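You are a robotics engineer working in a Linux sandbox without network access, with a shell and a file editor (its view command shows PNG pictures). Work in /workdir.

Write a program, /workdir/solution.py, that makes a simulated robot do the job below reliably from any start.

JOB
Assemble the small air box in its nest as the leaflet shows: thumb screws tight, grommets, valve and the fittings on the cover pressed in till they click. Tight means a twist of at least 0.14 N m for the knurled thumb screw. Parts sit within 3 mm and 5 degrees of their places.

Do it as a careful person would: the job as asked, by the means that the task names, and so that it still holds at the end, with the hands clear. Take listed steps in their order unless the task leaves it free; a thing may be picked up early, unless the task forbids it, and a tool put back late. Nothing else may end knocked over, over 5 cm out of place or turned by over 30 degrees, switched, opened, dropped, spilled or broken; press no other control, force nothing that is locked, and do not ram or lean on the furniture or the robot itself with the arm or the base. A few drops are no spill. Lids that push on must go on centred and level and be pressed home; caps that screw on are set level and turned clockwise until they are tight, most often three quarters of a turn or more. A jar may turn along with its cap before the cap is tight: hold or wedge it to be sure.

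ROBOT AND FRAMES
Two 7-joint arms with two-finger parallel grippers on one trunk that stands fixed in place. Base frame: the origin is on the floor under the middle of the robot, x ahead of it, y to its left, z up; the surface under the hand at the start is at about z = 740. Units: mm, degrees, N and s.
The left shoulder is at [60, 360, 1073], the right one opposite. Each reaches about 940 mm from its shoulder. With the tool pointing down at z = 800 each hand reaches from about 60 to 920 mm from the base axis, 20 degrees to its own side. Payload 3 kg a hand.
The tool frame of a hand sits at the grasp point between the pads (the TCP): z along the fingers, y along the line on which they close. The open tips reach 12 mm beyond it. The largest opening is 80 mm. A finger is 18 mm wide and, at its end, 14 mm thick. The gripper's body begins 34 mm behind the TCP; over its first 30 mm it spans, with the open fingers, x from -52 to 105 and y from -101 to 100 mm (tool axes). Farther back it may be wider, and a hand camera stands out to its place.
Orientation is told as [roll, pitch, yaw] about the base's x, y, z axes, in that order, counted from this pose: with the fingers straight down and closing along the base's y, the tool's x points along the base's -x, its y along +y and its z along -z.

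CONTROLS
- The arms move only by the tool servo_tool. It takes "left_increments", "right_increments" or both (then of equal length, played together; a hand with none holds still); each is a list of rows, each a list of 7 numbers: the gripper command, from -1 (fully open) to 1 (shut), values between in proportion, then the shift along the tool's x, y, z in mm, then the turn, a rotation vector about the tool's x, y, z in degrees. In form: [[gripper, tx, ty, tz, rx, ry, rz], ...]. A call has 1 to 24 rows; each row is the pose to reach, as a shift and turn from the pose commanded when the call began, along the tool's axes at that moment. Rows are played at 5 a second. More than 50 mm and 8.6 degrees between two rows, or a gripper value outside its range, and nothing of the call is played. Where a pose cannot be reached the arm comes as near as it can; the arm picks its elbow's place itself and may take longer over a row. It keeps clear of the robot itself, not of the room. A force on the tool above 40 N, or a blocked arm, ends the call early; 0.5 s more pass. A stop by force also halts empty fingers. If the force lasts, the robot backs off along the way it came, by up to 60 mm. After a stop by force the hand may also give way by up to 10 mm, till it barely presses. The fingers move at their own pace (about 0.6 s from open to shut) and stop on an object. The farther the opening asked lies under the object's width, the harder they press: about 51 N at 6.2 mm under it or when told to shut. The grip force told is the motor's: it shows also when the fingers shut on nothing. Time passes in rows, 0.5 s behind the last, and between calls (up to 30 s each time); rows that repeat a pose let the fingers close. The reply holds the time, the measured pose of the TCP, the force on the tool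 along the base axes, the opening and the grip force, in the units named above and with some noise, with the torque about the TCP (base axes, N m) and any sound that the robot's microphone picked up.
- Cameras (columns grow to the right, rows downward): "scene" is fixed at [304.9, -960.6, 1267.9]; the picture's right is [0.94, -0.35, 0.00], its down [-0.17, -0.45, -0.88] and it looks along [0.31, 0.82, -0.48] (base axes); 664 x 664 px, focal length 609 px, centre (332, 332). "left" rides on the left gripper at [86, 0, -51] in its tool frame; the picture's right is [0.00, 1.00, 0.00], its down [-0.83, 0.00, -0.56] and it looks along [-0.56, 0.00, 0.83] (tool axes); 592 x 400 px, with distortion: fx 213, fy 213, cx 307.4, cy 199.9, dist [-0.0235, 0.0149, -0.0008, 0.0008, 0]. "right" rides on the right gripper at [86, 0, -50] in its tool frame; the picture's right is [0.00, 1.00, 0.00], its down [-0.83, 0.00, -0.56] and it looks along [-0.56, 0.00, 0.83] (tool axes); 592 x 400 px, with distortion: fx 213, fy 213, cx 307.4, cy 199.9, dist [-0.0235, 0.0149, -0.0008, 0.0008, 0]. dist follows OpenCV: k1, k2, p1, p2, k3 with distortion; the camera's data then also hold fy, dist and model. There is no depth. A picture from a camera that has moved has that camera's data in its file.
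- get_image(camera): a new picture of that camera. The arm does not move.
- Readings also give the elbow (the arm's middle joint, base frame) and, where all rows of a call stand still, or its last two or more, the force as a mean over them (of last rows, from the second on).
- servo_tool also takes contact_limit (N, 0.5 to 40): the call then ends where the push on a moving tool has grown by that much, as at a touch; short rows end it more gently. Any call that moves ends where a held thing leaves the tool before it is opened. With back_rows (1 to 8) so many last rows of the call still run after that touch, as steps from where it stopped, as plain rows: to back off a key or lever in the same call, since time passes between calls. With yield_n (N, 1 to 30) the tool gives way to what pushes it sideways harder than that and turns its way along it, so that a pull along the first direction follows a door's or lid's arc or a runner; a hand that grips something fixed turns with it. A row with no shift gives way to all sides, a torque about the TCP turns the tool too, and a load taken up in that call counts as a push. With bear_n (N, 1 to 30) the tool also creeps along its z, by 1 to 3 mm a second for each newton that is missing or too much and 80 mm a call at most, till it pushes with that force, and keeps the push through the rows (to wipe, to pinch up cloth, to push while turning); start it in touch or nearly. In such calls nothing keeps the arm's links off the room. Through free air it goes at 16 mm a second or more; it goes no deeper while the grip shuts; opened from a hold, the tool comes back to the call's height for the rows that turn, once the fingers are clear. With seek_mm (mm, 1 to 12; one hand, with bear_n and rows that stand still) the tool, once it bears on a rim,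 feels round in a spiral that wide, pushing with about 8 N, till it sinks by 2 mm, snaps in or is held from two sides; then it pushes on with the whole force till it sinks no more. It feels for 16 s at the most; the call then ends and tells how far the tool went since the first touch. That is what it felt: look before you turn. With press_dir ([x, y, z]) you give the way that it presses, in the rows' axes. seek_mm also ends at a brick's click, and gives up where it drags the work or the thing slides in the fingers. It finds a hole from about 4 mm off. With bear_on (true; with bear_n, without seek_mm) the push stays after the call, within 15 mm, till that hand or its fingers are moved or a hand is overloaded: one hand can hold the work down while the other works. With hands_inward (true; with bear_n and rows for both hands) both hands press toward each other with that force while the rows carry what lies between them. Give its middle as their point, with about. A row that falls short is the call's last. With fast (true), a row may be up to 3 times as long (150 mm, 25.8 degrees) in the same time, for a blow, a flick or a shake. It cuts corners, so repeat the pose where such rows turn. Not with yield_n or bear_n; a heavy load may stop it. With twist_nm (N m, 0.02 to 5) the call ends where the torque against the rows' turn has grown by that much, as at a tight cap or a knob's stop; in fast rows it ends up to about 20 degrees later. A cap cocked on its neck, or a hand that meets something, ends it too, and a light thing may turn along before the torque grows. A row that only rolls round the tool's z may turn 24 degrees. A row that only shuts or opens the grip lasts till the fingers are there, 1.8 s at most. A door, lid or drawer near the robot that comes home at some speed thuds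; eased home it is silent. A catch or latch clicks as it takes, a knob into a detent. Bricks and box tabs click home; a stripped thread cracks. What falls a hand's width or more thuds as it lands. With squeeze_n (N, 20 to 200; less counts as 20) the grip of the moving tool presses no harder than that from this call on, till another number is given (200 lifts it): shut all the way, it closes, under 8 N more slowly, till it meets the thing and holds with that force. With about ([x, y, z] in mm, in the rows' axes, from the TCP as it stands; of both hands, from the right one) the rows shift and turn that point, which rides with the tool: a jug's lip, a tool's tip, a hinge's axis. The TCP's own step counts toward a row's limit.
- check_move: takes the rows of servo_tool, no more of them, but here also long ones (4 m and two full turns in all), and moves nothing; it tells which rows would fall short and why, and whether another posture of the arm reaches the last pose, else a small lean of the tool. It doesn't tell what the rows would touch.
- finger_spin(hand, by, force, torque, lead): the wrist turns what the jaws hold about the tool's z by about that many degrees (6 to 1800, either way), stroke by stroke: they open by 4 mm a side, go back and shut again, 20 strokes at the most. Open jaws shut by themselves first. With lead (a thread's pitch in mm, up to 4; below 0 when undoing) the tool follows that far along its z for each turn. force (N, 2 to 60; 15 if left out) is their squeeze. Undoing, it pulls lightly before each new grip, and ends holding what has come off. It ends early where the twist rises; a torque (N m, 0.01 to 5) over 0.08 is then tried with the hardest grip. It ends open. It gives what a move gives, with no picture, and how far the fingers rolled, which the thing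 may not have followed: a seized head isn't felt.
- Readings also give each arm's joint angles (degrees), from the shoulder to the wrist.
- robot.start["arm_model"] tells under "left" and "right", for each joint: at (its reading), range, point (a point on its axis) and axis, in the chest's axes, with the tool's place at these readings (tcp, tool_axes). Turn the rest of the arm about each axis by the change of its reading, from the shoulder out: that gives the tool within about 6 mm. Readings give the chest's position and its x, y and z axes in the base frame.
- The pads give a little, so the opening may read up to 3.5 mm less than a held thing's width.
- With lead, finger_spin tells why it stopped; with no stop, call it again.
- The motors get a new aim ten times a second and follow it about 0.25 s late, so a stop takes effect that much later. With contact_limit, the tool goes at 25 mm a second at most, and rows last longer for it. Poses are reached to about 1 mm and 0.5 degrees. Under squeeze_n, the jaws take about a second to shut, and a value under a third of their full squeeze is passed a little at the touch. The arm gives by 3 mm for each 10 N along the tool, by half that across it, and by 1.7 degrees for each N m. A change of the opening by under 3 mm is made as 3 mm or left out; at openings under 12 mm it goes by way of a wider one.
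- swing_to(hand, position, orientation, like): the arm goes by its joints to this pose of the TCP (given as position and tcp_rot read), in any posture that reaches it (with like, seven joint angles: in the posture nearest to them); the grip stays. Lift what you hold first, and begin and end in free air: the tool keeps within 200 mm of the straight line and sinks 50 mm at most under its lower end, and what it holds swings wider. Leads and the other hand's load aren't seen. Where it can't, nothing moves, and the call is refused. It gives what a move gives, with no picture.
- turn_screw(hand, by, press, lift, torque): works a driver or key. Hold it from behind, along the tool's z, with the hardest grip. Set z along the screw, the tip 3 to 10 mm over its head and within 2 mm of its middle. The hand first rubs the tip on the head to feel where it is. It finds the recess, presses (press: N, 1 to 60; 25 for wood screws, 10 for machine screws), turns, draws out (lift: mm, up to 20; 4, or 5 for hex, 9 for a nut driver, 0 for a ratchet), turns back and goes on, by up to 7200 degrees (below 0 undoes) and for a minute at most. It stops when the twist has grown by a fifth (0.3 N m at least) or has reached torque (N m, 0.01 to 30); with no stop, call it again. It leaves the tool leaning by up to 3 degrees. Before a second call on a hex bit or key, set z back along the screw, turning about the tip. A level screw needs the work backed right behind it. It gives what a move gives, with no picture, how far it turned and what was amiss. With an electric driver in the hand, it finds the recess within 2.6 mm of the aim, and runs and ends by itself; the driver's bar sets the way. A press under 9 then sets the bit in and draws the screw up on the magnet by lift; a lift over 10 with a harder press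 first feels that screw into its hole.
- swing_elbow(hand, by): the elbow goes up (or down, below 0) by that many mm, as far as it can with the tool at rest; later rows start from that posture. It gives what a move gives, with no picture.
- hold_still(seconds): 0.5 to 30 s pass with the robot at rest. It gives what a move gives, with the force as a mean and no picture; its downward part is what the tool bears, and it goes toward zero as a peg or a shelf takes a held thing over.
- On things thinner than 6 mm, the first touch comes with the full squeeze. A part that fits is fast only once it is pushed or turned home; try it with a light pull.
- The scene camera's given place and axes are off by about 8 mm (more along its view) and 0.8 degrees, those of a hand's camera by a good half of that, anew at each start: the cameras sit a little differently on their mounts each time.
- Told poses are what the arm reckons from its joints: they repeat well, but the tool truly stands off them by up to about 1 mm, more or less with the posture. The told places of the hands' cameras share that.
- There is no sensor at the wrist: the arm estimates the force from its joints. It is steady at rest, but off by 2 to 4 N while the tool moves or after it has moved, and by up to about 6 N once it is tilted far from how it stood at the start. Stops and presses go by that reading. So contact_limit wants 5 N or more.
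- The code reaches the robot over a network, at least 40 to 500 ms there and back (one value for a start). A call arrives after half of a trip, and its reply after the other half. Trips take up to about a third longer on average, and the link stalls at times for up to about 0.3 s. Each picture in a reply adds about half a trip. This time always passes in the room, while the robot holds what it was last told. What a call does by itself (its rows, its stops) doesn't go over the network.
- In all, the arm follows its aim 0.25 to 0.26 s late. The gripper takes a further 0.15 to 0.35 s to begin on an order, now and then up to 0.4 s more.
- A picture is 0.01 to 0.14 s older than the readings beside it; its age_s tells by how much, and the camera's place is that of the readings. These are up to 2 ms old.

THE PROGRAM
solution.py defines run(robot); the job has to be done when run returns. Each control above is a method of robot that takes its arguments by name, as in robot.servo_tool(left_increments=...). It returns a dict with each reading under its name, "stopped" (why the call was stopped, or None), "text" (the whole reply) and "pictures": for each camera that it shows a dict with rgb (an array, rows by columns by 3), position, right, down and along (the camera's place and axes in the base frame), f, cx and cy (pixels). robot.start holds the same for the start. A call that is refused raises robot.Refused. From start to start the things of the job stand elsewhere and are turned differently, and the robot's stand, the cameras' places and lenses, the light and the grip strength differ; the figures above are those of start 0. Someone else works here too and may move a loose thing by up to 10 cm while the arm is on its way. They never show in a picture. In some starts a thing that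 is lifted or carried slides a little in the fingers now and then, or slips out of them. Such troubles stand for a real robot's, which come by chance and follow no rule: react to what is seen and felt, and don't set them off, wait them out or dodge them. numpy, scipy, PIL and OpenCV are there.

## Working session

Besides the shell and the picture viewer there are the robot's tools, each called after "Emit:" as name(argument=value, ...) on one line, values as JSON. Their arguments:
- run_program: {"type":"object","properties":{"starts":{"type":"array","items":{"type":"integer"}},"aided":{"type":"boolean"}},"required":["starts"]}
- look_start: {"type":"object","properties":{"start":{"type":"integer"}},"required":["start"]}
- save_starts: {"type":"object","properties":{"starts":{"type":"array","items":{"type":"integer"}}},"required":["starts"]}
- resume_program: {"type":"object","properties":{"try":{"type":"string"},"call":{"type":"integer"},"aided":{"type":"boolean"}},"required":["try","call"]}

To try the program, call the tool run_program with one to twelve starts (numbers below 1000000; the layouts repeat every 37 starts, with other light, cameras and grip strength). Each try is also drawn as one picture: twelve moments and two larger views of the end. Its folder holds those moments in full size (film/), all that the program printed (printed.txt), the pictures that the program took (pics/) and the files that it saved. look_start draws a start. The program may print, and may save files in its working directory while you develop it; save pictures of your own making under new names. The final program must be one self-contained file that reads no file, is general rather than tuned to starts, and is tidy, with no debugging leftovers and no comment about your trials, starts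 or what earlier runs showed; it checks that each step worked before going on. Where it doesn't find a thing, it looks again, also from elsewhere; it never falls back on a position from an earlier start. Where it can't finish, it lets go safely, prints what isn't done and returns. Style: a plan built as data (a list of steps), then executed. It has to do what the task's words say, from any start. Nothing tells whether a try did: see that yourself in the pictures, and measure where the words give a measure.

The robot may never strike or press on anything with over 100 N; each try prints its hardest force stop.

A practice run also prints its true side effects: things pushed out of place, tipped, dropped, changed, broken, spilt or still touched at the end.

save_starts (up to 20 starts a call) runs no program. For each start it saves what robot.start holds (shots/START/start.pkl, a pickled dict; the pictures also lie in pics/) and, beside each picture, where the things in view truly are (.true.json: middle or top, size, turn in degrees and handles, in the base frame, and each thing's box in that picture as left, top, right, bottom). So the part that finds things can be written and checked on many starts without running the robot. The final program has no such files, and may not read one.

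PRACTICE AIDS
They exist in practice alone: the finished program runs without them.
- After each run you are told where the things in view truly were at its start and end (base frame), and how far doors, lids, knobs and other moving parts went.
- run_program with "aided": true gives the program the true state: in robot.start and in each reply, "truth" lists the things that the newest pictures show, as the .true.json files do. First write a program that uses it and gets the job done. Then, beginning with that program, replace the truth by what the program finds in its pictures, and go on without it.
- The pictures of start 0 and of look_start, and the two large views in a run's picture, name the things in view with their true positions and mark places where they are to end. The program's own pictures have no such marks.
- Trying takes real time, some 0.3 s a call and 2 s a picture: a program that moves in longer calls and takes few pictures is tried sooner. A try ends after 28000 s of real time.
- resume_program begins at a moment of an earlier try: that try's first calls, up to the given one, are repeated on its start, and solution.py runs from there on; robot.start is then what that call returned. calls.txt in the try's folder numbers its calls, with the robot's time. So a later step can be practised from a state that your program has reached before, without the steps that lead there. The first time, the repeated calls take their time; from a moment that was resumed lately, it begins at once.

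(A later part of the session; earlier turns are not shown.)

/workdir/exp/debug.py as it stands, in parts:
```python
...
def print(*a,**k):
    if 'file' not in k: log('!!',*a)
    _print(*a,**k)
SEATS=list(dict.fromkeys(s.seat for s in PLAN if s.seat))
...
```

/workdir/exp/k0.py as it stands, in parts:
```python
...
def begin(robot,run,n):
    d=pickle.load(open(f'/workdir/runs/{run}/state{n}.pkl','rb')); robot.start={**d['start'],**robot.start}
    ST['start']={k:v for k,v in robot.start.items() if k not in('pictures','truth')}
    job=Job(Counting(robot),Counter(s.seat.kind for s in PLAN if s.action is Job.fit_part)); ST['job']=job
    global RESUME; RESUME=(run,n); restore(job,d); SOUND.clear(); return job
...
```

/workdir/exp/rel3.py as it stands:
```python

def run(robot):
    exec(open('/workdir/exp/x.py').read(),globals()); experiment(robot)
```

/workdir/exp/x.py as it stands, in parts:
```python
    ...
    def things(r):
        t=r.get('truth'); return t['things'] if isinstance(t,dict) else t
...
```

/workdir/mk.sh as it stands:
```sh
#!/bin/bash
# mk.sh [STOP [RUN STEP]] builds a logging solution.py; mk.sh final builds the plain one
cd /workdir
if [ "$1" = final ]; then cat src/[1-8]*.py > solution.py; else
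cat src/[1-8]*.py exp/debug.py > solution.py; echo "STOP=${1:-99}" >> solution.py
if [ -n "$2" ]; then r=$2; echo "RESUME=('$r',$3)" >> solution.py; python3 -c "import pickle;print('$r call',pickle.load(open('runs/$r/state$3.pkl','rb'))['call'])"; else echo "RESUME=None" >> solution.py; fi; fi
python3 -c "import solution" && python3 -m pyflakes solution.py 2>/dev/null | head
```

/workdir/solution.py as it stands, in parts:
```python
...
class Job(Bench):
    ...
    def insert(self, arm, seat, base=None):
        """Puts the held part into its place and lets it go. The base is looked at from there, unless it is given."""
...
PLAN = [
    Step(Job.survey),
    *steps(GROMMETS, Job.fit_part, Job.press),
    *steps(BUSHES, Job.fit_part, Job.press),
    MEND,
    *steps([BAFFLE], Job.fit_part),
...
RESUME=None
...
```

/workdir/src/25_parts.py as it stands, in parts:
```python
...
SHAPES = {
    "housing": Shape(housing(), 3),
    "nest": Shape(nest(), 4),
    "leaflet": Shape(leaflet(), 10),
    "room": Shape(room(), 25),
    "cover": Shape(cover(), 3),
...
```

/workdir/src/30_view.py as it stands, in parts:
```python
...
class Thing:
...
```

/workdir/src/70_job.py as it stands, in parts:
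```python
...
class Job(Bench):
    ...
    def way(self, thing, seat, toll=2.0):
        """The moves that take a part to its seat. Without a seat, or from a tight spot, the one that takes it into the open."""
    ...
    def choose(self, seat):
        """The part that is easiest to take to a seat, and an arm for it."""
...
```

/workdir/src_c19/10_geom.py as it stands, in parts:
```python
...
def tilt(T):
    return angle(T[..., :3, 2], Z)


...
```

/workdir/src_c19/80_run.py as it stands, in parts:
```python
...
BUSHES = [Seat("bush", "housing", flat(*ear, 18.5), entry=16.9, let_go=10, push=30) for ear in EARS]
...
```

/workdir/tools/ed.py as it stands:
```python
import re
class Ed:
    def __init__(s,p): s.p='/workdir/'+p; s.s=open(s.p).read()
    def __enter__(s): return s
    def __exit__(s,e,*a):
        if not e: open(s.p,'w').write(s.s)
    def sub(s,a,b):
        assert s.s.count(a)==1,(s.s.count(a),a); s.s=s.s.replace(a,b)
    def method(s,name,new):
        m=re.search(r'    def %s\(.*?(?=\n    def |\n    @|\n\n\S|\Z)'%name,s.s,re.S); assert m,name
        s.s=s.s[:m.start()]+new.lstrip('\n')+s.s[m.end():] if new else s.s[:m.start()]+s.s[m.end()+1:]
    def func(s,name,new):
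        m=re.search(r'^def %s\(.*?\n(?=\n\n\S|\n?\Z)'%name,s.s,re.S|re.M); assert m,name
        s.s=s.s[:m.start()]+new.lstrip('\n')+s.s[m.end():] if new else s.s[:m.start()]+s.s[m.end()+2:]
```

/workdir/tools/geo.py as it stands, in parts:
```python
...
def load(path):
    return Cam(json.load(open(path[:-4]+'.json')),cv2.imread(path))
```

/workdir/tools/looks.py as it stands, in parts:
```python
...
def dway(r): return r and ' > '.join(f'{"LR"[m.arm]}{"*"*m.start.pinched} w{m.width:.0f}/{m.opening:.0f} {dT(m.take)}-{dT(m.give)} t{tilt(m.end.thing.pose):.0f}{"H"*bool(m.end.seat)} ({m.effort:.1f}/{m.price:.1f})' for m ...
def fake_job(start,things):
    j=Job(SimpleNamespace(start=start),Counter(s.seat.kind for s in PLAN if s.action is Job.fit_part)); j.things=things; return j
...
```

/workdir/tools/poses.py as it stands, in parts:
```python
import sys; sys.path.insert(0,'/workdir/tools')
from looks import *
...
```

Emit:
resume_program(try="074_start171", call=868, aided=true)

```text
start 171: the program crashed; ended at 1387 s after 0 calls; force stops 3, the hardest at 40 N; side effects: ab screw is still touched; picture: runs/081_start171/film.png
truly, at the start (base frame, mm): water baffle middle [874.0, -156.0, 751.0], turned 165.0 degrees; support grid middle [790.0, 512.0, 744.0], turned 87.0 degrees; small filter element middle [501.0, 413.0, 758.0], turned 47.0 degrees; small air box cover middle [375.0, -119.0, 769.0], turned 6.0 degrees; brass bush middle [763.0, -2.0, 753.0], turned 174.0 degrees; brass bush middle [788.0, -87.0, 752.0], turned 167.0 degrees; brass bush middle [668.0, 117.0, 752.0], turned 56.0 degrees; flow straightener middle [664.0, -221.0, 761.0], turned -163.0 degrees; mounting grommet middle [659.0, 498.0, 749.0], turned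 -121.0 degrees; mounting grommet middle [778.0, 485.0, 758.0], turned -57.0 degrees; mounting grommet middle [718.0, 510.0, 749.0], turned -105.0 degrees; knurled thumb screw middle [745.0, 310.0, 748.0], turned 5.0 degrees; knurled thumb screw middle [681.0, -7.0, 748.0], turned 29.0 degrees; knurled thumb screw middle [748.0, 126.0, 765.0], turned -90.0 degrees; knurled thumb screw middle [748.0, 78.0, 765.0], turned -90.0 degrees; drain valve middle [686.0, 392.0, 749.0], turned 149.0 degrees
truly, at the end (base frame, mm): small filter element middle [560.0, 150.0, 802.0], turned -90.0 degrees; small air box cover middle [561.0, 149.0, 832.0], turned -90.0 degrees; brass bush middle [595.0, 32.0, 771.0], turned -80.0 degrees; brass bush middle [527.0, 32.0, 771.0], turned 74.0 degrees; brass bush middle [526.0, 268.0, 771.0], turned 43.0 degrees; flow straightener middle [664.0, -221.0, 761.0], turned -163.0 degrees; mounting grommet middle [527.0, 268.0, 766.0], turned -58.0 degrees; mounting grommet middle [594.0, 32.0, 766.0], turned 4.0 degrees; mounting grommet middle [526.0, 32.0, 766.0], turned -123.0 degrees; knurled thumb screw middle [483.0, 78.0, 835.0], turned 73.0 degrees; knurled thumb screw middle [681.0, -7.0, 748.0], turned 29.0 degrees; knurled thumb screw middle [484.0, 220.0, 822.0], turned 176.0 degrees; knurled thumb screw middle [638.0, 80.0, 822.0], turned 105.0 degrees; blanking bung middle [734.0, -86.0, 763.0], turned -125.0 degrees; air temperature sensor middle [736.0, -48.0, 755.0], turned -90.0 degrees; breather elbow middle [692.0, -334.0, 748.0], turned 144.0 degrees
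Traceback (most recent call last):
  File "solution.py", line 2573, in run
    exec(open('/workdir/exp/x.py').read(),globals()); experiment(robot)
                                                      ~~~~~~~~~~^^^^^^^
  File "<string>", line 20, in experiment
  File "solution.py", line 2545, in restore
    j.things=[Thing(k,SHAPES[k],T,s) for k,T,s in d['things'] for k in [k.replace('trays','nest')]]; j.fitted={SEATS[s]:j.things[t] for s,t,a in d['seats']}; j.last_seen=d['last']; j.done={PLAN[m] for n in d['done'] for m in ([n] if n<14 or int(RESUME[0][:3])>42 else {14:[14,15,16,17],15:[18,19,20,21]}.get(n,[n+6]))}
                                                                                                                                                                                                                                                     ~~~~~~^^^
TypeError: 'NoneType' object is not subscriptable
```

```bash
cd /workdir; cat runs/081_start171/log.txt; tail -5 runs/081_start171/printed.txt
```

```text
  File "<string>", line 20, in experiment
  File "solution.py", line 2545, in restore
    j.things=[Thing(k,SHAPES[k],T,s) for k,T,s in d['things'] for k in [k.replace('trays','nest')]]; j.fitted={SEATS[s]:j.things[t] for s,t,a in d['seats']}; j.last_seen=d['last']; j.done={PLAN[m] for n in d['done'] for m in ([n] if n<14 or int(RESUME[0][:3])>42 else {14:[14,15,16,17],15:[18,19,20,21]}.get(n,[n+6]))}
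                                                                                                                                                                                                                                                     ~~~~~~^^^
TypeError: 'NoneType' object is not subscriptable
```

```bash
cd /workdir && python3 - <<'E'
import sys; sys.path.insert(0,'tools')
from ed import Ed
with Ed('exp/debug.py') as e:
    e.sub("{PLAN[m] for n in d['done'] for m in ([n] if n<14 or int(RESUME[0][:3])>42 else {14:[14,15,16,17],15:[18,19,20,21]}.get(n,[n+6]))}","{PLAN[n] for n in d['done']}")
E
./mk.sh; cat exp/rel3.py >> solution.py; echo "3 6 A8 A3 A0.5" > exp/mode.txt
```

```text
(no output)
```

Emit:
resume_program(try="074_start171", call=868, aided=true)

```text
start 171: the program ran to its end; ended at 1426 s after 31 calls; force stops 0; side effects: none; picture: runs/082_start171/film.png
truly, at the start (base frame, mm): water baffle middle [874.0, -156.0, 751.0], turned 165.0 degrees; support grid middle [790.0, 512.0, 744.0], turned 87.0 degrees; small filter element middle [501.0, 413.0, 758.0], turned 47.0 degrees; small air box cover middle [375.0, -119.0, 769.0], turned 6.0 degrees; brass bush middle [763.0, -2.0, 753.0], turned 174.0 degrees; brass bush middle [788.0, -87.0, 752.0], turned 167.0 degrees; brass bush middle [668.0, 117.0, 752.0], turned 56.0 degrees; flow straightener middle [664.0, -221.0, 761.0], turned -163.0 degrees; mounting grommet middle [659.0, 498.0, 749.0], turned -121.0 degrees; mounting grommet middle [778.0, 485.0, 758.0], turned -57.0 degrees; mounting grommet middle [718.0, 510.0, 749.0], turned -105.0 degrees; knurled thumb screw middle [745.0, 310.0, 748.0], turned 5.0 degrees; knurled thumb screw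 middle [681.0, -7.0, 748.0], turned 29.0 degrees; knurled thumb screw middle [748.0, 126.0, 765.0], turned -90.0 degrees; knurled thumb screw middle [748.0, 78.0, 765.0], turned -90.0 degrees; drain valve middle [686.0, 392.0, 749.0], turned 149.0 degrees
truly, at the end (base frame, mm): small filter element middle [561.0, 151.0, 802.0], turned -90.0 degrees; small air box cover middle [561.0, 150.0, 832.0], turned -90.0 degrees; brass bush middle [604.0, 45.0, 761.0], turned -105.0 degrees; brass bush middle [527.0, 32.0, 771.0], turned 27.0 degrees; brass bush middle [526.0, 268.0, 771.0], turned 90.0 degrees; flow straightener middle [664.0, -221.0, 761.0], turned -163.0 degrees; mounting grommet middle [525.0, 268.0, 766.0], turned -57.0 degrees; mounting grommet middle [594.0, 32.0, 768.0], turned -9.0 degrees; mounting grommet middle [527.0, 32.0, 766.0], turned -123.0 degrees; knurled thumb screw middle [483.0, 80.0, 824.0], turned -68.0 degrees; knurled thumb screw middle [681.0, -7.0, 748.0], turned 29.0 degrees; knurled thumb screw middle [483.0, 220.0, 822.0], turned 178.0 degrees; knurled thumb screw middle [637.0, 81.0, 822.0], turned 105.0 degrees; blanking bung middle [734.0, -86.0, 763.0], turned -125.0 degrees; air temperature sensor middle [736.0, -48.0, 755.0], turned -90.0 degrees; breather elbow middle [692.0, -334.0, 748.0], turned 144.0 degrees
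```

```bash
cd /workdir; cat runs/082_start171/log.txt; tail -5 runs/082_start171/printed.txt
```

```text
[0 1387s] start ([483.0, 78.0, 835.0], 73.0, 2, [[561.0, 149.0, 832.0]]) [482.9  79.7 824. ] 3
[0 1388s] ([483.0, 79.0, 830.0], 73.0, 1, [[561.0, 149.0, 832.0]])
[0 1389s] first ([484.0, 80.0, 824.0], 76.0, 0, [[561.0, 149.0, 832.0]])
[0 1390s]   stance right d0y0
[0 1401s]     feel 0.6 z842.1 xy[0.7 0.5] 
[0 1401s] over [484.3  80.2 842.1] ([484.0, 80.0, 824.0], 76.0, 0, [[561.0, 149.0, 832.0]]) [13.5, 17.8, 18.6, 135.7, -11.4, 27.8, 41.4]
[0 1404s] 0 A8 lift JOLT None [15.  0. 14.] ([484.0, 80.0, 831.0], 80.0, 0, [[560.0, 150.0, 832.0]])
[0 1408s] 0 A8 grip [483.0, 80.0, 824.0] lifted 831.0 832.0 let go [483.0, 80.0, 831.0] [-0.1  0.6 -0.6] then ([483.0, 80.0, 824.0], 30.0, 0)
[0 1410s] 1 A3 grip JOLT None [ 0. 36. 11.] ([483.0, 79.0, 824.0], 30.0, 0, [[560.0, 150.0, 832.0]])
[0 1411s] 1 A3 lift JOLT pop [32. 11.  0.] ([484.0, 79.0, 824.0], 30.0, 1, [[561.0, 150.0, 833.0]])
[0 1417s] 1 A3 grip [483.0, 79.0, 824.0] lifted 824.0 833.0 let go [483.0, 80.0, 828.0] [-1.7 -1.5  0.3] then ([484.0, 80.0, 824.0], -18.0, 0)
[0 1426s] 2 A0.5 grip [484.0, 80.0, 824.0] lifted 824.0 833.0 let go [484.0, 80.0, 827.0] [ 12.8  -1.1 -16.3] then ([483.0, 80.0, 824.0], -68.0, 0)
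```

```bash
cd /workdir && export OMP_NUM_THREADS=1; grep -n "^BUSHES\|^SCREWS" src_c17/80_run.py; python3 tools/scr.py 074 2>&1 | tail -40 | cut -c1-150; cat > /tmp/bw.py <<'E'
import sys; sys.path.insert(0,'/workdir/tools')
from looks import *
import dataclasses
for run in sys.argv[1:]:
    for n,k in ((7,0),(9,1),(11,2)):
        f=f'/workdir/runs/{run}/state{n}.pkl'; d=pickle.load(open(f,'rb'))
        j=fake_job(d['start'],[Thing(k_,SHAPES[k_],T,s) for k_,T,s in d['things']]); SEATS=list(dict.fromkeys(s.seat for s in PLAN if s.seat)); j.fitted={SEATS[s]:j.things[t] for s,t,a in d['seats']}
        t=j.choose(BUSHES[k])[0]
        if tilt(t.pose)<10 and run[-1] not in '01': continue
        print(run[-3:],n,'t%.0f'%tilt(t.pose),*[f'\n      {h}: '+str(dway(j.way(t,dataclasses.replace(BUSHES[k],let_go=h)))) for h in (10,1.5)],flush=True)
E
(timeout 200 python3 /tmp/bw.py 074_start{168,169,170,171,172} > /tmp/o1 & timeout 200 python3 /tmp/bw.py 074_start{173,174,175,176,177} > /tmp/o2; wait); cat /tmp/o1 /tmp/o2
```

```text
18:BUSHES = [Seat("bush", "housing", flat(*ear, 18.5), entry=16.9, let_go=7) for ear in EARS]
24:SCREWS = [Seat("screw", "cover", flat(*LUGS[k], -0.6), entry=10.6, let_go=5.5) for k in (0, 3, 1, 2)]
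074 168  992 jolt  29 lug[1 1] coveroff [ 0.4 -0. ] 0.4 rel [ 0.3 -0.5] z71.8 t0.3 L u8y-150-u7y165 gf38.8 feels -0.1 -0.0 co 561,0,832 ho 560,0
074 168 1072 jolt  21 lug[-1 -1] coveroff [-0.4  0.6] 0.7 rel [1.3 0. ] z71.0 t0.4 L u37y98-d53y-120 gf39.0 feels -0.5 0.6 co 559,1,832 ho 
074 168 1164 POP   99 lug[ 1 -1] coveroff [-0.3 -0.2] 0.4 rel [-0.4  2. ] z70.3 t1.0 R u37y-19-d52y105 gf39.6 feels 0.4 0.2 co 560,0,832 ho 560,0
074 168 1616        0 lug[-1  1] coveroff [ 0. -0.] 0.1 rel [ 0.4 -1. ] z70.5 t0.6 L u30y82-d45y-75 gf39.4 feels 0.5 -0.4 co 560,0,832 ho 
074 169  830        0 lug[1 1] coveroff [0.5 0.1] 0.5 rel [0.  1.4] z70.2 t0.5 R d0y45-d0y105 gf34.3 feels 0.2 -0.1 co 561,-1,832 ho 
074 169  898        0 lug[-1 -1] coveroff [ 0.4 -0.4] 0.6 rel [ 0.7 -0.4] z71.3 t0.3 L u8y-150-u8y-135 gf33.3 feels 0.3 -0.0 co 560,0,832 ho 560,0
074 169  971        0 lug[ 1 -1] coveroff [ 0.4 -0.3] 0.5 rel [0.6 0.1] z71.3 t0.5 R d8y-30-d8y-165 gf33.6 feels 0.4 -0.8 co 560,0,832 ho 
074 169 1070        0 lug[-1  1] coveroff [ 0.3 -1.1] 1.1 rel [0.8 0.8] z70.6 t0.8 L u37y-106-d38y-105 gf34.5 feels -0.4 0.4 co 560,0,832 ho 560,0
074 170  703        0 lug[1 1] coveroff [-0.6 -1.4] 1.5 rel [0.4 1.4] z71.7 t0.4 R d0y45-d0y45 gf32.3 feels 0.2 0.1 co 560,0,832 ho 
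074 170  786        0 lug[-1 -1] coveroff [-0.1 -0.2] 0.2 rel [-0.5  0.4] z70.7 t1.3 L d8y30-d8y-105 gf43.7 feels -0.2 -0.0 co 560,0,832 ho 560,0
074 170  885        0 lug[ 1 -1] coveroff [-0.   0.1] 0.1 rel [-1.5  0.2] z70.8 t1.0 R u15y30-d82y90 gf36.2 feels 0.2 -0.0 co 560,0,832 ho 560,0
074 170  984        0 lug[-1  1] coveroff [0.5 0.3] 0.6 rel [-0.6 -0.3] z70.4 t0.7 L u26r14y5-d52y-75 gf31.7 feels -0.5 0.4 co 560,0,832 ho 560,0
074 171  732        0 lug[1 1] coveroff [-1.1  1.1] 1.6 rel [-0.5  2.7] z70.6 t2.5 L d0y-45-d0y-0 gf40.3 feels -1.0 0.2 co 561,150,832 ho 
074 171  801        1 lug[-1 -1] coveroff [0.1 0.1] 0.1 rel [-0.1 -1.1] z71.4 t0.4 L d0y-45-d0y-90 gf39.5 feels -0.5 0.1 co 560,150,832 ho 560,150
074 171  871        0 lug[ 1 -1] coveroff [ 0.2 -0.1] 0.2 rel [-0.6  0.9] z70.1 t1.1 L d33r14y-28-u45y-150 gf40.4 feels 0.1 0.9 co 561,150,832 ho 
074 171  991        1 lug[ 1 -1] coveroff [0.7 0.6] 0.9 rel [1.7 0.6] z71.5 t1.6 R u37y-86-d37y150 gf39.0 feels -0.1 0.2 co 560,150,832 ho 
074 172 1152        0 lug[1 1] coveroff [ 0.1 -0.3] 0.4 rel [-0.2  0.7] z70.0 t0.6 L u15y-180-u15y-165 gf44.1 feels -0.6 0.7 co 610,0,832 ho 
074 172 1252        0 lug[-1 -1] coveroff [0.  0.2] 0.2 rel [-0.4 -0.6] z71.4 t0.2 L u15y150-u15y75 gf44.0 feels -0.3 0.2 co 610,0,832 ho 610,0
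074 172 1315        0 lug[ 1 -1] coveroff [-0.3 -0.2] 0.4 rel [-1.7 -0.2] z70.2 t0.8 L u7r6y-90-d22y-120 gf42.8 feels -0.1 -0.1 co 610,0,832 ho 610,0
074 172 1465        0 lug[-1  1] coveroff [0.5 0.2] 0.5 rel [-0.7 -0.4] z71.2 t0.7 R u45y90-d30y105 gf43.5 feels 0.3 3.5 3.4 -0.1 co 610,0,832 ho 610,
074 173  679 jolt  15 lug[1 1] coveroff [-0.9  0.2] 1.0 rel [-0.9  0.2] z71.4 t0.2 L d0y-45-d0y-90 gf36.3 feels -0.0 -0.6 co 560,51,832 ho 
074 173  749 jolt   6 lug[-1 -1] coveroff [-1.3  0.7] 1.5 rel [-1.3  0.1] z71.4 t0.4 L u8y-150-u7y-15 gf38.1 feels -0.1 -0.5 co 560,50,832 ho 560,50
074 173  823        0 lug[ 1 -1] coveroff [0.3 0.1] 0.3 rel [ 0.1 -0.5] z71.6 t0.5 R u0y165-d0y75 gf37.6 feels -1.0 0.5 co 560,49,832 ho 
074 173  890        0 lug[-1  1] coveroff [0.3 0.6] 0.7 rel [-1.4  0.1] z70.8 t0.3 L u7y-132-d68y-75 gf40.0 feels 0.2 0.0 co 561,51,832 ho 560,50
074 175 1055        0 lug[1 1] coveroff [-0.9  0.9] 1.3 rel [ 1.4 -0.1] z71.3 t0.1 R d7y34-u82y-75 gf33.0 feels 0.6 -0.6 co 561,50,832 ho 560,50
074 175 1135        1 lug[-1 -1] coveroff [-0.7  0.5] 0.8 rel [0.2 1.6] z71.3 t0.7 L u20r14y-85-d60y-105 gf33.6 feels -0.3 -0.1 co 560,50,832 ho 
074 175 1235        1 lug[ 1 -1] coveroff [-0. -0.] 0.0 rel [1.6 0.9] z71.0 t0.7 R u37y-92-d38y105 gf32.4 feels -0.0 0.3 co 560,50,832 ho 560,50
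074 175 1356        1 lug[-1  1] coveroff [0.  0.1] 0.1 rel [-0.6  0.1] z71.8 t0.1 R u30y173-d45y120 gf33.4 feels -0.4 3.7 0.5 co 560,50,832 ho 
074 176  917 jolt   6 lug[1 1] coveroff [0.9 0.6] 1.0 rel [1.5 1. ] z71.1 t0.8 R d15y45-d15y105 gf38.4 feels 0.3 0.7 co 611,-1,832 ho 
074 176  989        0 lug[-1 -1] coveroff [0.  0.7] 0.7 rel [1.  0.5] z71.3 t1.5 R u15y-150-u15y-45 gf38.7 feels 0.4 0.4 co 610,0,832 ho 
074 176 1066        0 lug[ 1 -1] coveroff [0.2 0.2] 0.3 rel [ 0.1 -0.3] z70.2 t0.8 L u15y150-u15y45 gf38.5 feels 0.5 0.1 co 611,0,832 ho 
074 176 1157        0 lug[-1  1] coveroff [0.2 0.7] 0.7 rel [-0.9  0.6] z70.7 t0.6 L u38y123-d38y-135 gf37.8 feels 0.0 -0.3 co 611,0,832 ho 
168 11 t80 
      10: R* w14/26 d5y180-d9r6y161 t80 (4.5/4.6) 
      1.5: R* w14/24 u6y-0-u8y11 t80 (4.9/5.4)
169 11 t80 
      10: R w13/27 u35y-119-d45y105 t0H (1.6/2.2) 
      1.5: R w13/27 u35y-119-d45y105 t0H (1.6/2.7)
170 7 t0 
      10: L w13/27 u0y165-u0y-90 t0H (0.3/0.3) 
      1.5: L w13/27 u0y165-u0y-90 t0H (0.3/0.3)
170 9 t0 
      10: R w13/27 d0y-90-d0y90 t0H (0.1/0.1) 
      1.5: R w13/27 u0y90-d0y90 t0H (0.2/0.2)
170 11 t0 
      10: L w13/27 d0y-105-u0y-105 t0H (0.3/0.5) 
      1.5: L w13/27 d0y-105-u0y-90 t0H (0.3/0.5)
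171 7 t0 
      10: L w13/27 u15y-0-u15y-90 t0H (0.4/0.4) 
      1.5: L w13/27 u15y-0-u15y-90 t0H (0.6/0.6)
171 9 t0 
      10: R w13/27 d8y60-d7y90 t0H (0.2/0.2) 
      1.5: R w13/27 d8y60-d7y90 t0H (0.4/0.4)
171 11 t6 
      10: R w13/27 d11y-16-d7y90 t0H (1.1/1.1) 
      1.5: R w13/27 d11y-16-d7y90 t0H (1.1/1.1)
172 11 t80 
      10: R w13/27 d10y179-d10y150 t80 (2.0/2.0) > R w13/27 u35y150-d45y105 t0H (0.6/1.2) 
      1.5: R w13/27 d10y179-d10y150 t80 (2.0/2.0) > R w13/27 u35y150-d45y105 t0H (0.6/1.7)
175 11 t80 
      10: L w13/27 u17y0-u18y-150 t80 (1.0/1.5) > R w13/27 u35y30-d45y105 t0H (0.6/1.2) 
      1.5: L w13/27 u17y0-u18y-30 t80 (1.0/1.5) > R w13/27 u35y150-d45y90 t0H (0.6/1.7)
176 11 t80 
      10: R* w14/23 u16y-1-u9y146 t80 (4.1/4.9) 
      1.5: R* w14/26 u15y-1-u9y175 t80 (3.8/5.1)
```

```bash
cd /workdir && cat src/80_run.py && cat src/30_view.py
```

```text
# ------------------------------------------------------------------- the plan

@dataclass(frozen=True, eq=False)
class Step:
    action: object
    seat: Seat = None

    def __str__(self):
        return self.action.__name__.replace("_", " ") + (f" ({self.seat.kind})" if self.seat else "")


def steps(seats, *actions):
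    return [Step(action, seat) for seat in seats for action in actions]


GROMMETS = [Seat("grommet", "housing", flat(*ear, 17), entry=7.8, let_go=3, push=30, rest=1.5) for ear in EARS]
BUSHES = [Seat("bush", "housing", flat(*ear, 18.5), entry=16.9, let_go=10, push=30) for ear in EARS]
BAFFLE = Seat("baffle", "housing", flat(-18, 0, 11), entry=22.3, let_go=2.5)
VALVE = Seat("valve", "housing", flat(*VALVE_BOSS, 12), entry=7.3, let_go=1, push=30, rest=5.1)
GRID = Seat("grid", "housing", flat(0, 0, 33.7), entry=28.3, let_go=3)
FILTER = Seat("filter", "housing", flat(0, 0, 44), entry=18, let_go=3)
COVER = Seat("cover", "housing", flat(0, 0, 63.1), entry=4.5, let_go=2.2)
SCREWS = [Seat("screw", "cover", flat(*LUGS[k], -0.6), entry=10.6, let_go=8.2) for k in (0, 3, 1, 2)]
FITTINGS = [Seat("bung", "cover", flat(*BUNG_BOSS, 24), entry=7.5, let_go=2, push=30, rest=5.6),
            Seat("elbow", "cover", flat(*ELBOW_BOSS, 24, 180), entry=7.5, let_go=2, push=30, rest=5.6),
            Seat("sensor", "cover", flat(*SENSOR_BOSS, 25.1, -90), entry=6.6, let_go=2, push=30, rest=4.5),
            Seat("straightener", "cover", flat(*TUBE, 43.9), entry=13.7, let_go=2, push=8),
            Seat("cap", "cover", flat(*TUBE, 48.1), entry=9.5, let_go=2, push=30, rest=1.3)]
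MEND = Step(Job.mend)

PLAN = [
    Step(Job.survey),
    *steps(GROMMETS, Job.fit_part, Job.press),
    *steps(BUSHES, Job.fit_part, Job.press),
    MEND,
    *steps([BAFFLE], Job.fit_part),
    *steps([VALVE], Job.fit_part, Job.press),
    *steps(BUSHES, Job.inspect),
    *steps([GRID, FILTER, COVER], Job.fit_part),
    *steps(SCREWS, Job.locate_base, Job.fit_part, Job.start_screw),
    *steps(SCREWS, Job.tighten),
    *steps(FITTINGS, Job.fit_part, Job.press),
    *steps(BUSHES, Job.inspect),
    Step(Job.hands_clear),
]
ATTEMPTS = 10


def attempt(job, step):
    """Carries out a step, or else recovers from the setback. A pop calls for mending before the work goes on."""
    troubles = (Setback, job.arms[0].robot.Refused)
    try:
        step.action(job, *[step.seat] * bool(step.seat))
        job.done.add(step)
    except troubles as setback:
        print(f"{step}: {setback}")
        job.tries[step] += ATTEMPTS if isinstance(setback, DeadEnd) else 1
        with contextlib.suppress(*troubles):
            job.recover()
            if job.tries[step] in (3, 6) and step.action is Job.fit_part:
                job.review()
    if job.heard.popped and MEND in job.done and job.faults[MEND] < ATTEMPTS:
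        job.faults[MEND] += 1
        job.done.remove(MEND)


def run(robot):
    job = Job(robot, Counter(step.seat.kind for step in PLAN if step.action is Job.fit_part))
    while (to_do := [step for step in PLAN if step not in job.done]) and job.tries[to_do[0]] < ATTEMPTS:
        attempt(job, to_do[0])
    if to_do:
        attempt(job, PLAN[-1])
        print("Not done:", ", ".join(str(step) for step in PLAN if step not in job.done))
    else:
        print("The air box is assembled.")

# ------------------------------------------------------------------ pictures

def sample(image, uv, how=cv2.INTER_LINEAR):
    """The image's values at pixel positions (0 outside it)."""
    at = np.asarray(uv, "f4").reshape(-1, 2)
    padded = np.pad(at, ((0, -len(at) % 256 or 256), (0, 0))).reshape(-1, 256, 2)
    values = cv2.remap(image, padded, None, how).reshape(-1, *image.shape[2:])
    return values[:len(at)].reshape(uv.shape[:-1] + image.shape[2:])


class Rig:
    """The corrections to an arm's told places: of its camera on the tool, and of the tool in the room."""

    def __init__(self):
        self.mount, self.offset = np.eye(4), np.zeros(3)


class View:
    """A picture from a hand's camera, with the told pose of the tool."""

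    def __init__(self, picture, rig, tool, opening):
        self.rgb, self.rig, self.tool, self.opening = picture["rgb"], rig, tool, opening
        u, _, vt = np.linalg.svd(np.array([picture[k] for k in ("right", "down", "along")], float).T)
        self.camera = frame(CAMERA, tool[:3, :3].T @ u @ vt)
        self.f = np.array([picture["f"], picture.get("fy", picture["f"])], float)
        self.centre = np.array([picture["cx"], picture["cy"]], float)
        self.dist = np.array(picture.get("dist", [0] * 5), float)
        self._edges = self._free = self._colours = None

    @property
    def pose(self):
        pose = self.tool @ self.camera @ self.rig.mount
        pose[:3, 3] += self.rig.offset
        return pose

    @property
    def eye(self):
        return self.pose[:3, 3]

    def from_tool(self, squash=1.0):
        """The same view in the frame of the camera's hand, whose jaws may squash things to a share of their width."""
        view = copy.copy(self)
        view.tool = frame(-self.rig.offset, np.diag([1, squash, 1]))
        return view

    def project(self, points):
        pose = self.pose
        q = (points - pose[:3, 3]) @ pose[:3, :3]
        z = np.maximum(q[..., 2], 1e-3)
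        x, y = np.clip(q[..., 0] / z, -2.5, 2.5), np.clip(q[..., 1] / z, -2.5, 2.5)
        k1, k2, p1, p2, k3 = self.dist
        r2 = x * x + y * y
        radial = 1 + r2 * (k1 + r2 * (k2 + r2 * k3))
        return np.stack([x * radial + 2 * p1 * x * y + p2 * (r2 + 2 * x * x),
                         y * radial + p1 * (r2 + 2 * y * y) + 2 * p2 * x * y], -1) * self.f + self.centre

    @property
    def free(self):
        """Where the picture is not covered by the camera's own hand."""
        if self._free is None:
            covered = np.ones(self.rgb.shape[:2], "u1")
            covered[1:352, 1:-1] = 0
            for box in finger_boxes(self.opening):
                corners = self.from_tool().project(np.array(list(itertools.product(*box.T))))
                cv2.fillConvexPoly(covered, cv2.convexHull(np.round(corners).astype("i4")), 1)
            self._free = 1 - cv2.dilate(covered, np.ones((5, 5), "u1"))
        return self._free

    def shows(self, points):
        return sample(self.free, self.project(points), cv2.INTER_NEAREST) > 0

    def edges(self, uv=None):
        """The relative contrast at pixels, as a vector at twice the gradient's angle."""
        if self._edges is None:
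            image = cv2.GaussianBlur(self.rgb.astype("f4"), (0, 0), 0.6)
            gx, gy = (cv2.Scharr(image, -1, *d, scale=1 / 32) for d in ((1, 0), (0, 1)))
            doubled = np.dstack([(gx * gx - gy * gy).mean(2), (2 * gx * gy).mean(2)])
            level = cv2.blur(image.mean(2), (5, 5)) + 60
            doubled /= (np.sqrt(np.hypot(doubled[..., 0], doubled[..., 1]) + 1e-6) * level)[..., None]
            self._edges = (doubled * 1e4).astype("i2")
        return (self._edges if uv is None else sample(self._edges, uv)) * np.float32(1e-4)

    def colours(self, uv=None):
        """The colours at pixels, relative to the bare table in the same light."""
        if self._colours is None:
            image = cv2.GaussianBlur(self.rgb.astype("f4"), (0, 0), 0.7)
            grey = image[:260:4, ::4].reshape(-1, 3)
            grey = grey[grey.min(1) >= min(0.72, np.percentile(grey.min(1) / (grey.max(1) + 1), 90)) * grey.max(1)]
            image /= np.median(grey[grey.sum(1) >= np.percentile(grey.sum(1), 60)], 0) + 1
            light = cv2.morphologyEx(cv2.blur(image.max(2), (5, 5)), cv2.MORPH_CLOSE, np.ones((51, 51), "u1"))
            self._colours = (160 * image / cv2.blur(light, (15, 15)).clip(0.65, 1.2)[..., None]).clip(0, 255).astype("u1")
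        return (self._colours if uv is None else sample(self._colours, uv)) / np.float32(160)


FAINT = 0.02        # the relative contrast at which an edge counts half


@dataclass(eq=False)
class Thing:
    kind: str
    shape: Shape
    pose: np.ndarray
    score: float = 0.0

    @property
    def middle(self):
        return place(self.pose, self.shape.middle)

    @property
    def skin(self):
        return place(self.pose, self.shape.skin)

    def at(self, pose):
        return Thing(self.kind, self.shape, pose, self.score)

    def hides(self, points, eye):
        back = inverse(self.pose)
        sight, middle = unit(points - eye), self.middle - eye
        near = np.flatnonzero((np.linalg.norm(np.cross(sight, middle), axis=1) < self.shape.radius)
                              & (np.linalg.norm(points - eye, axis=1) > np.linalg.norm(middle) - self.shape.radius))
        hidden = np.zeros(len(points), bool)
        hidden[near] = self.shape.hides(place(back, points[near]), place(back, eye))
        return hidden


def seen_edges(thing, view, others=()):
    """The thing's edge samples that a view should show, and the weight of each."""
    i, silhouette = thing.shape.outline(place(inverse(thing.pose), view.eye))
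    points = place(thing.pose, thing.shape.points[i])
    keep = view.shows(points)
    for other in others:
        keep[keep] = ~other.hides(points[keep], view.eye)
    return i[keep], (thing.shape.lengths[i] * np.where(silhouette, 1.0, 0.6))[keep]


def edge_pixels(thing, view, i):
    """Edge samples as points, pixels, normals in the picture and pixels per mm along those normals."""
    points = place(thing.pose, thing.shape.points[i])
    uv = view.project(points)
    slopes = np.stack([view.project(points + 0.1 * axis) - uv for axis in (X, Y, Z)], -1) * 10
    along = unit(np.einsum("nij,nj->ni", slopes, thing.shape.tangents[i] @ thing.pose[:3, :3].T))
    normals = np.c_[-along[:, 1], along[:, 0]]
    return points, uv, normals, np.einsum("ni,nij->nj", normals, slopes)


def doubled(normals):
    return np.stack([normals[..., 0] ** 2 - normals[..., 1] ** 2, 2 * normals[..., 0] * normals[..., 1]], -1)


def match_edges(thing, view, i, reach):
    """Looks for each edge sample across its line: its point, pixels per mm, offset in pixels and strength."""
    points, uv, normals, slopes = edge_pixels(thing, view, i)
    steps = np.arange(-np.ceil(reach) - 1, np.ceil(reach) + 2)
    contrast = np.sum(view.edges(uv[:, None] + normals[:, None] * steps[:, None])
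                      * doubled(normals)[:, None], -1).clip(0)
    before, here, after = contrast[:, :-2], contrast[:, 1:-1], contrast[:, 2:]
    strength = np.where((here >= before) & (here > after), here ** 2 / (here ** 2 + FAINT ** 2), 0)
    offsets = steps[1:-1] + 0.5 * (after - before) / np.maximum(2 * here - before - after, 1e-6)
    best = np.argmax(strength * (0.3 + here) / (1 + (offsets / (0.6 * reach)) ** 2), axis=1)
    rows = np.arange(len(i))
    return points, slopes, offsets[rows, best].clip(-reach - 1, reach + 1), strength[rows, best]


def robust_solve(J, offsets, weights, scale, prior, wish=0.0):
    """Least squares with outliers weighed down; prior is each unknown's stiffness toward its wish."""
    x = np.zeros(J.shape[1])
    for _ in range(3):
        w = weights / (1 + ((offsets - J @ x) / scale) ** 2) ** 2
        x = np.linalg.solve(J.T @ (J * w[:, None]) + np.diag(prior), J.T @ (w * offsets) + prior * wish)
    return x


def motion_rows(points, slopes, about):
    """Pixels per mm of shift and per degree of turn about a point."""
    return np.c_[slopes, np.radians(np.cross(points - about, slopes))]


def nudged(T, x, about):
    return shifted(twisted(T, turn(unit(x[3:]), np.linalg.norm(x[3:])), about), x[:3])


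ANY_WAY = np.array([1, 1, 1, 0.1, 0.1, 0.1]) * 0.3      # stiffness against shifts and turns in a fit
LEVEL = np.array([0.3, 0.3, 0.3, 1e9, 1e9, 0.03])
RESTING = np.array([0.3, 0.3, 1e9, 1e9, 1e9, 0.03])
SLIDING = np.array([1, 1, 1e9, 1e9, 1e9, 1])
NEARLY = np.array([3, 3, 10, 1e9, 1e9, 3])
IN_JAWS = np.array([15, 3, 4, 1.5, 0.3, 1])             # in the tool frame


def fit(thing, views, others=(), reaches=(6, 4, 3, 2, 1.5), stiff=ANY_WAY, anchor=None):
    """The thing moved onto the edges in the views, and drawn toward the anchor's pose if there is one.
    Its score is the share of its edges that are there."""
    thing = thing.at(thing.pose)
    others = [o for o in others if o is not thing]
    seen = looked_from = None
    for reach in reaches:
        if seen is None or gap(looked_from, thing.pose)[0] > 3 or gap(looked_from, thing.pose)[1] > 4:
            seen, looked_from = [(v, *seen_edges(thing, v, others)) for v in views], thing.pose
            seen = [s for s in seen if len(s[1]) > 5]
        if not seen:
            thing.score = 0.0
            return thing
        points, slopes, offsets, strength = map(np.concatenate,
                                                zip(*(match_edges(thing, v, i, reach) for v, i, _ in seen)))
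        weights = np.concatenate([w for _, _, w in seen])
        J = motion_rows(points, slopes, thing.middle)
        wish = np.r_[anchor.middle - thing.middle, rotvec(anchor.pose[:3, :3] @ thing.pose[:3, :3].T)] if anchor else 0.0
        x = robust_solve(J, offsets, weights * strength, max(0.7 * reach, 1.0), stiff, wish)
        thing.pose = nudged(thing.pose, x, thing.middle)
    thing.score = np.sum(weights * strength * np.exp(-0.5 * ((offsets - J @ x) / 0.8) ** 2)) / (weights.sum() + 15)
    return thing


def pad_edges():
    """Edges of the dark pads on the open fingers, in the tool frame."""
    lines = np.array([((9, 41.5, 9.4), (9, 47, 9.4)), ((9, 49.1, -4), (9, 49.1, 7)),
                      ((-9, 41.5, -5.2), (-9, 46.5, -5.2)), ((6, 48.2, -5.6), (-7, 48.2, -5.6))])
    a, b = np.concatenate([lines, lines * (1, -1, 1)]).transpose(1, 0, 2)
    points = a + (b - a) * np.linspace(0, 1, 5)[:, None, None]
    return Thing("pads", SimpleNamespace(points=points.reshape(-1, 3), tangents=np.tile(unit(b - a), (5, 1))), np.eye(4))


def calibrate(things, views, reaches=(18, 15, 12, 10, 8, 6, 5, 5, 4, 3, 2, 2, 1.5)):
    """Fits things that rest on the table as one, together with the rigs of the views, which also show the pads."""
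    rigs, about, pads = list(dict.fromkeys(v.rig for v in views)), things[0].middle, pad_edges()
    prior = np.concatenate([RESTING] + [[15.0] * 3 + [300.0] * 3 + [150.0] * 3] * len(rigs))
    seen = [(t, v, *seen_edges(t, v, [o for o in things if o is not t])) for t in things for v in views]
    seen, on_pads = [s for s in seen if len(s[2]) > 20], []
    for rig in rigs:
        view = next(v for v in views if v.rig is rig).from_tool()
        view.rgb, view._edges = sum(v.rgb / np.float32(sum(w.rig is rig for w in views)) for v in views if v.rig is rig), None
        on_pads.append((pads, view, np.arange(len(pads.shape.points)), 100))
    for reach in reaches:
        rows = []
        for thing, view, i, weights in seen + on_pads * (reach < 6):
            if thing is pads:
                view.tool = frame(-view.rig.offset)
            points, slopes, offsets, strength = match_edges(thing, view, i, reach)
            J, k = np.zeros((len(i), len(prior))), 6 + 9 * rigs.index(view.rig)
            J[:, k:k + 6] = -motion_rows(place(inverse(view.pose), points), slopes @ view.pose[:3, :3], 0)
            if thing is not pads:
                J[:, :6], J[:, k + 6:k + 9] = motion_rows(points, slopes, about), -slopes
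            rows.append((J, offsets, weights * strength))
        wish = np.concatenate([np.zeros(6)] + [-np.r_[rig.mount[:3, 3], rotvec(rig.mount[:3, :3]), rig.offset] for rig in rigs])
        x = robust_solve(*map(np.concatenate, zip(*rows)), max(0.7 * reach, 1.0), prior, wish)
        for thing in things:
            thing.pose = nudged(thing.pose, x[:6], about)
        for rig, step in zip(rigs, x[6:].reshape(-1, 9)):
            rig.mount, rig.offset = rig.mount @ nudged(np.eye(4), step[:6], np.zeros(3)), rig.offset + step[6:]
    for view in views:
        view._free = None
```

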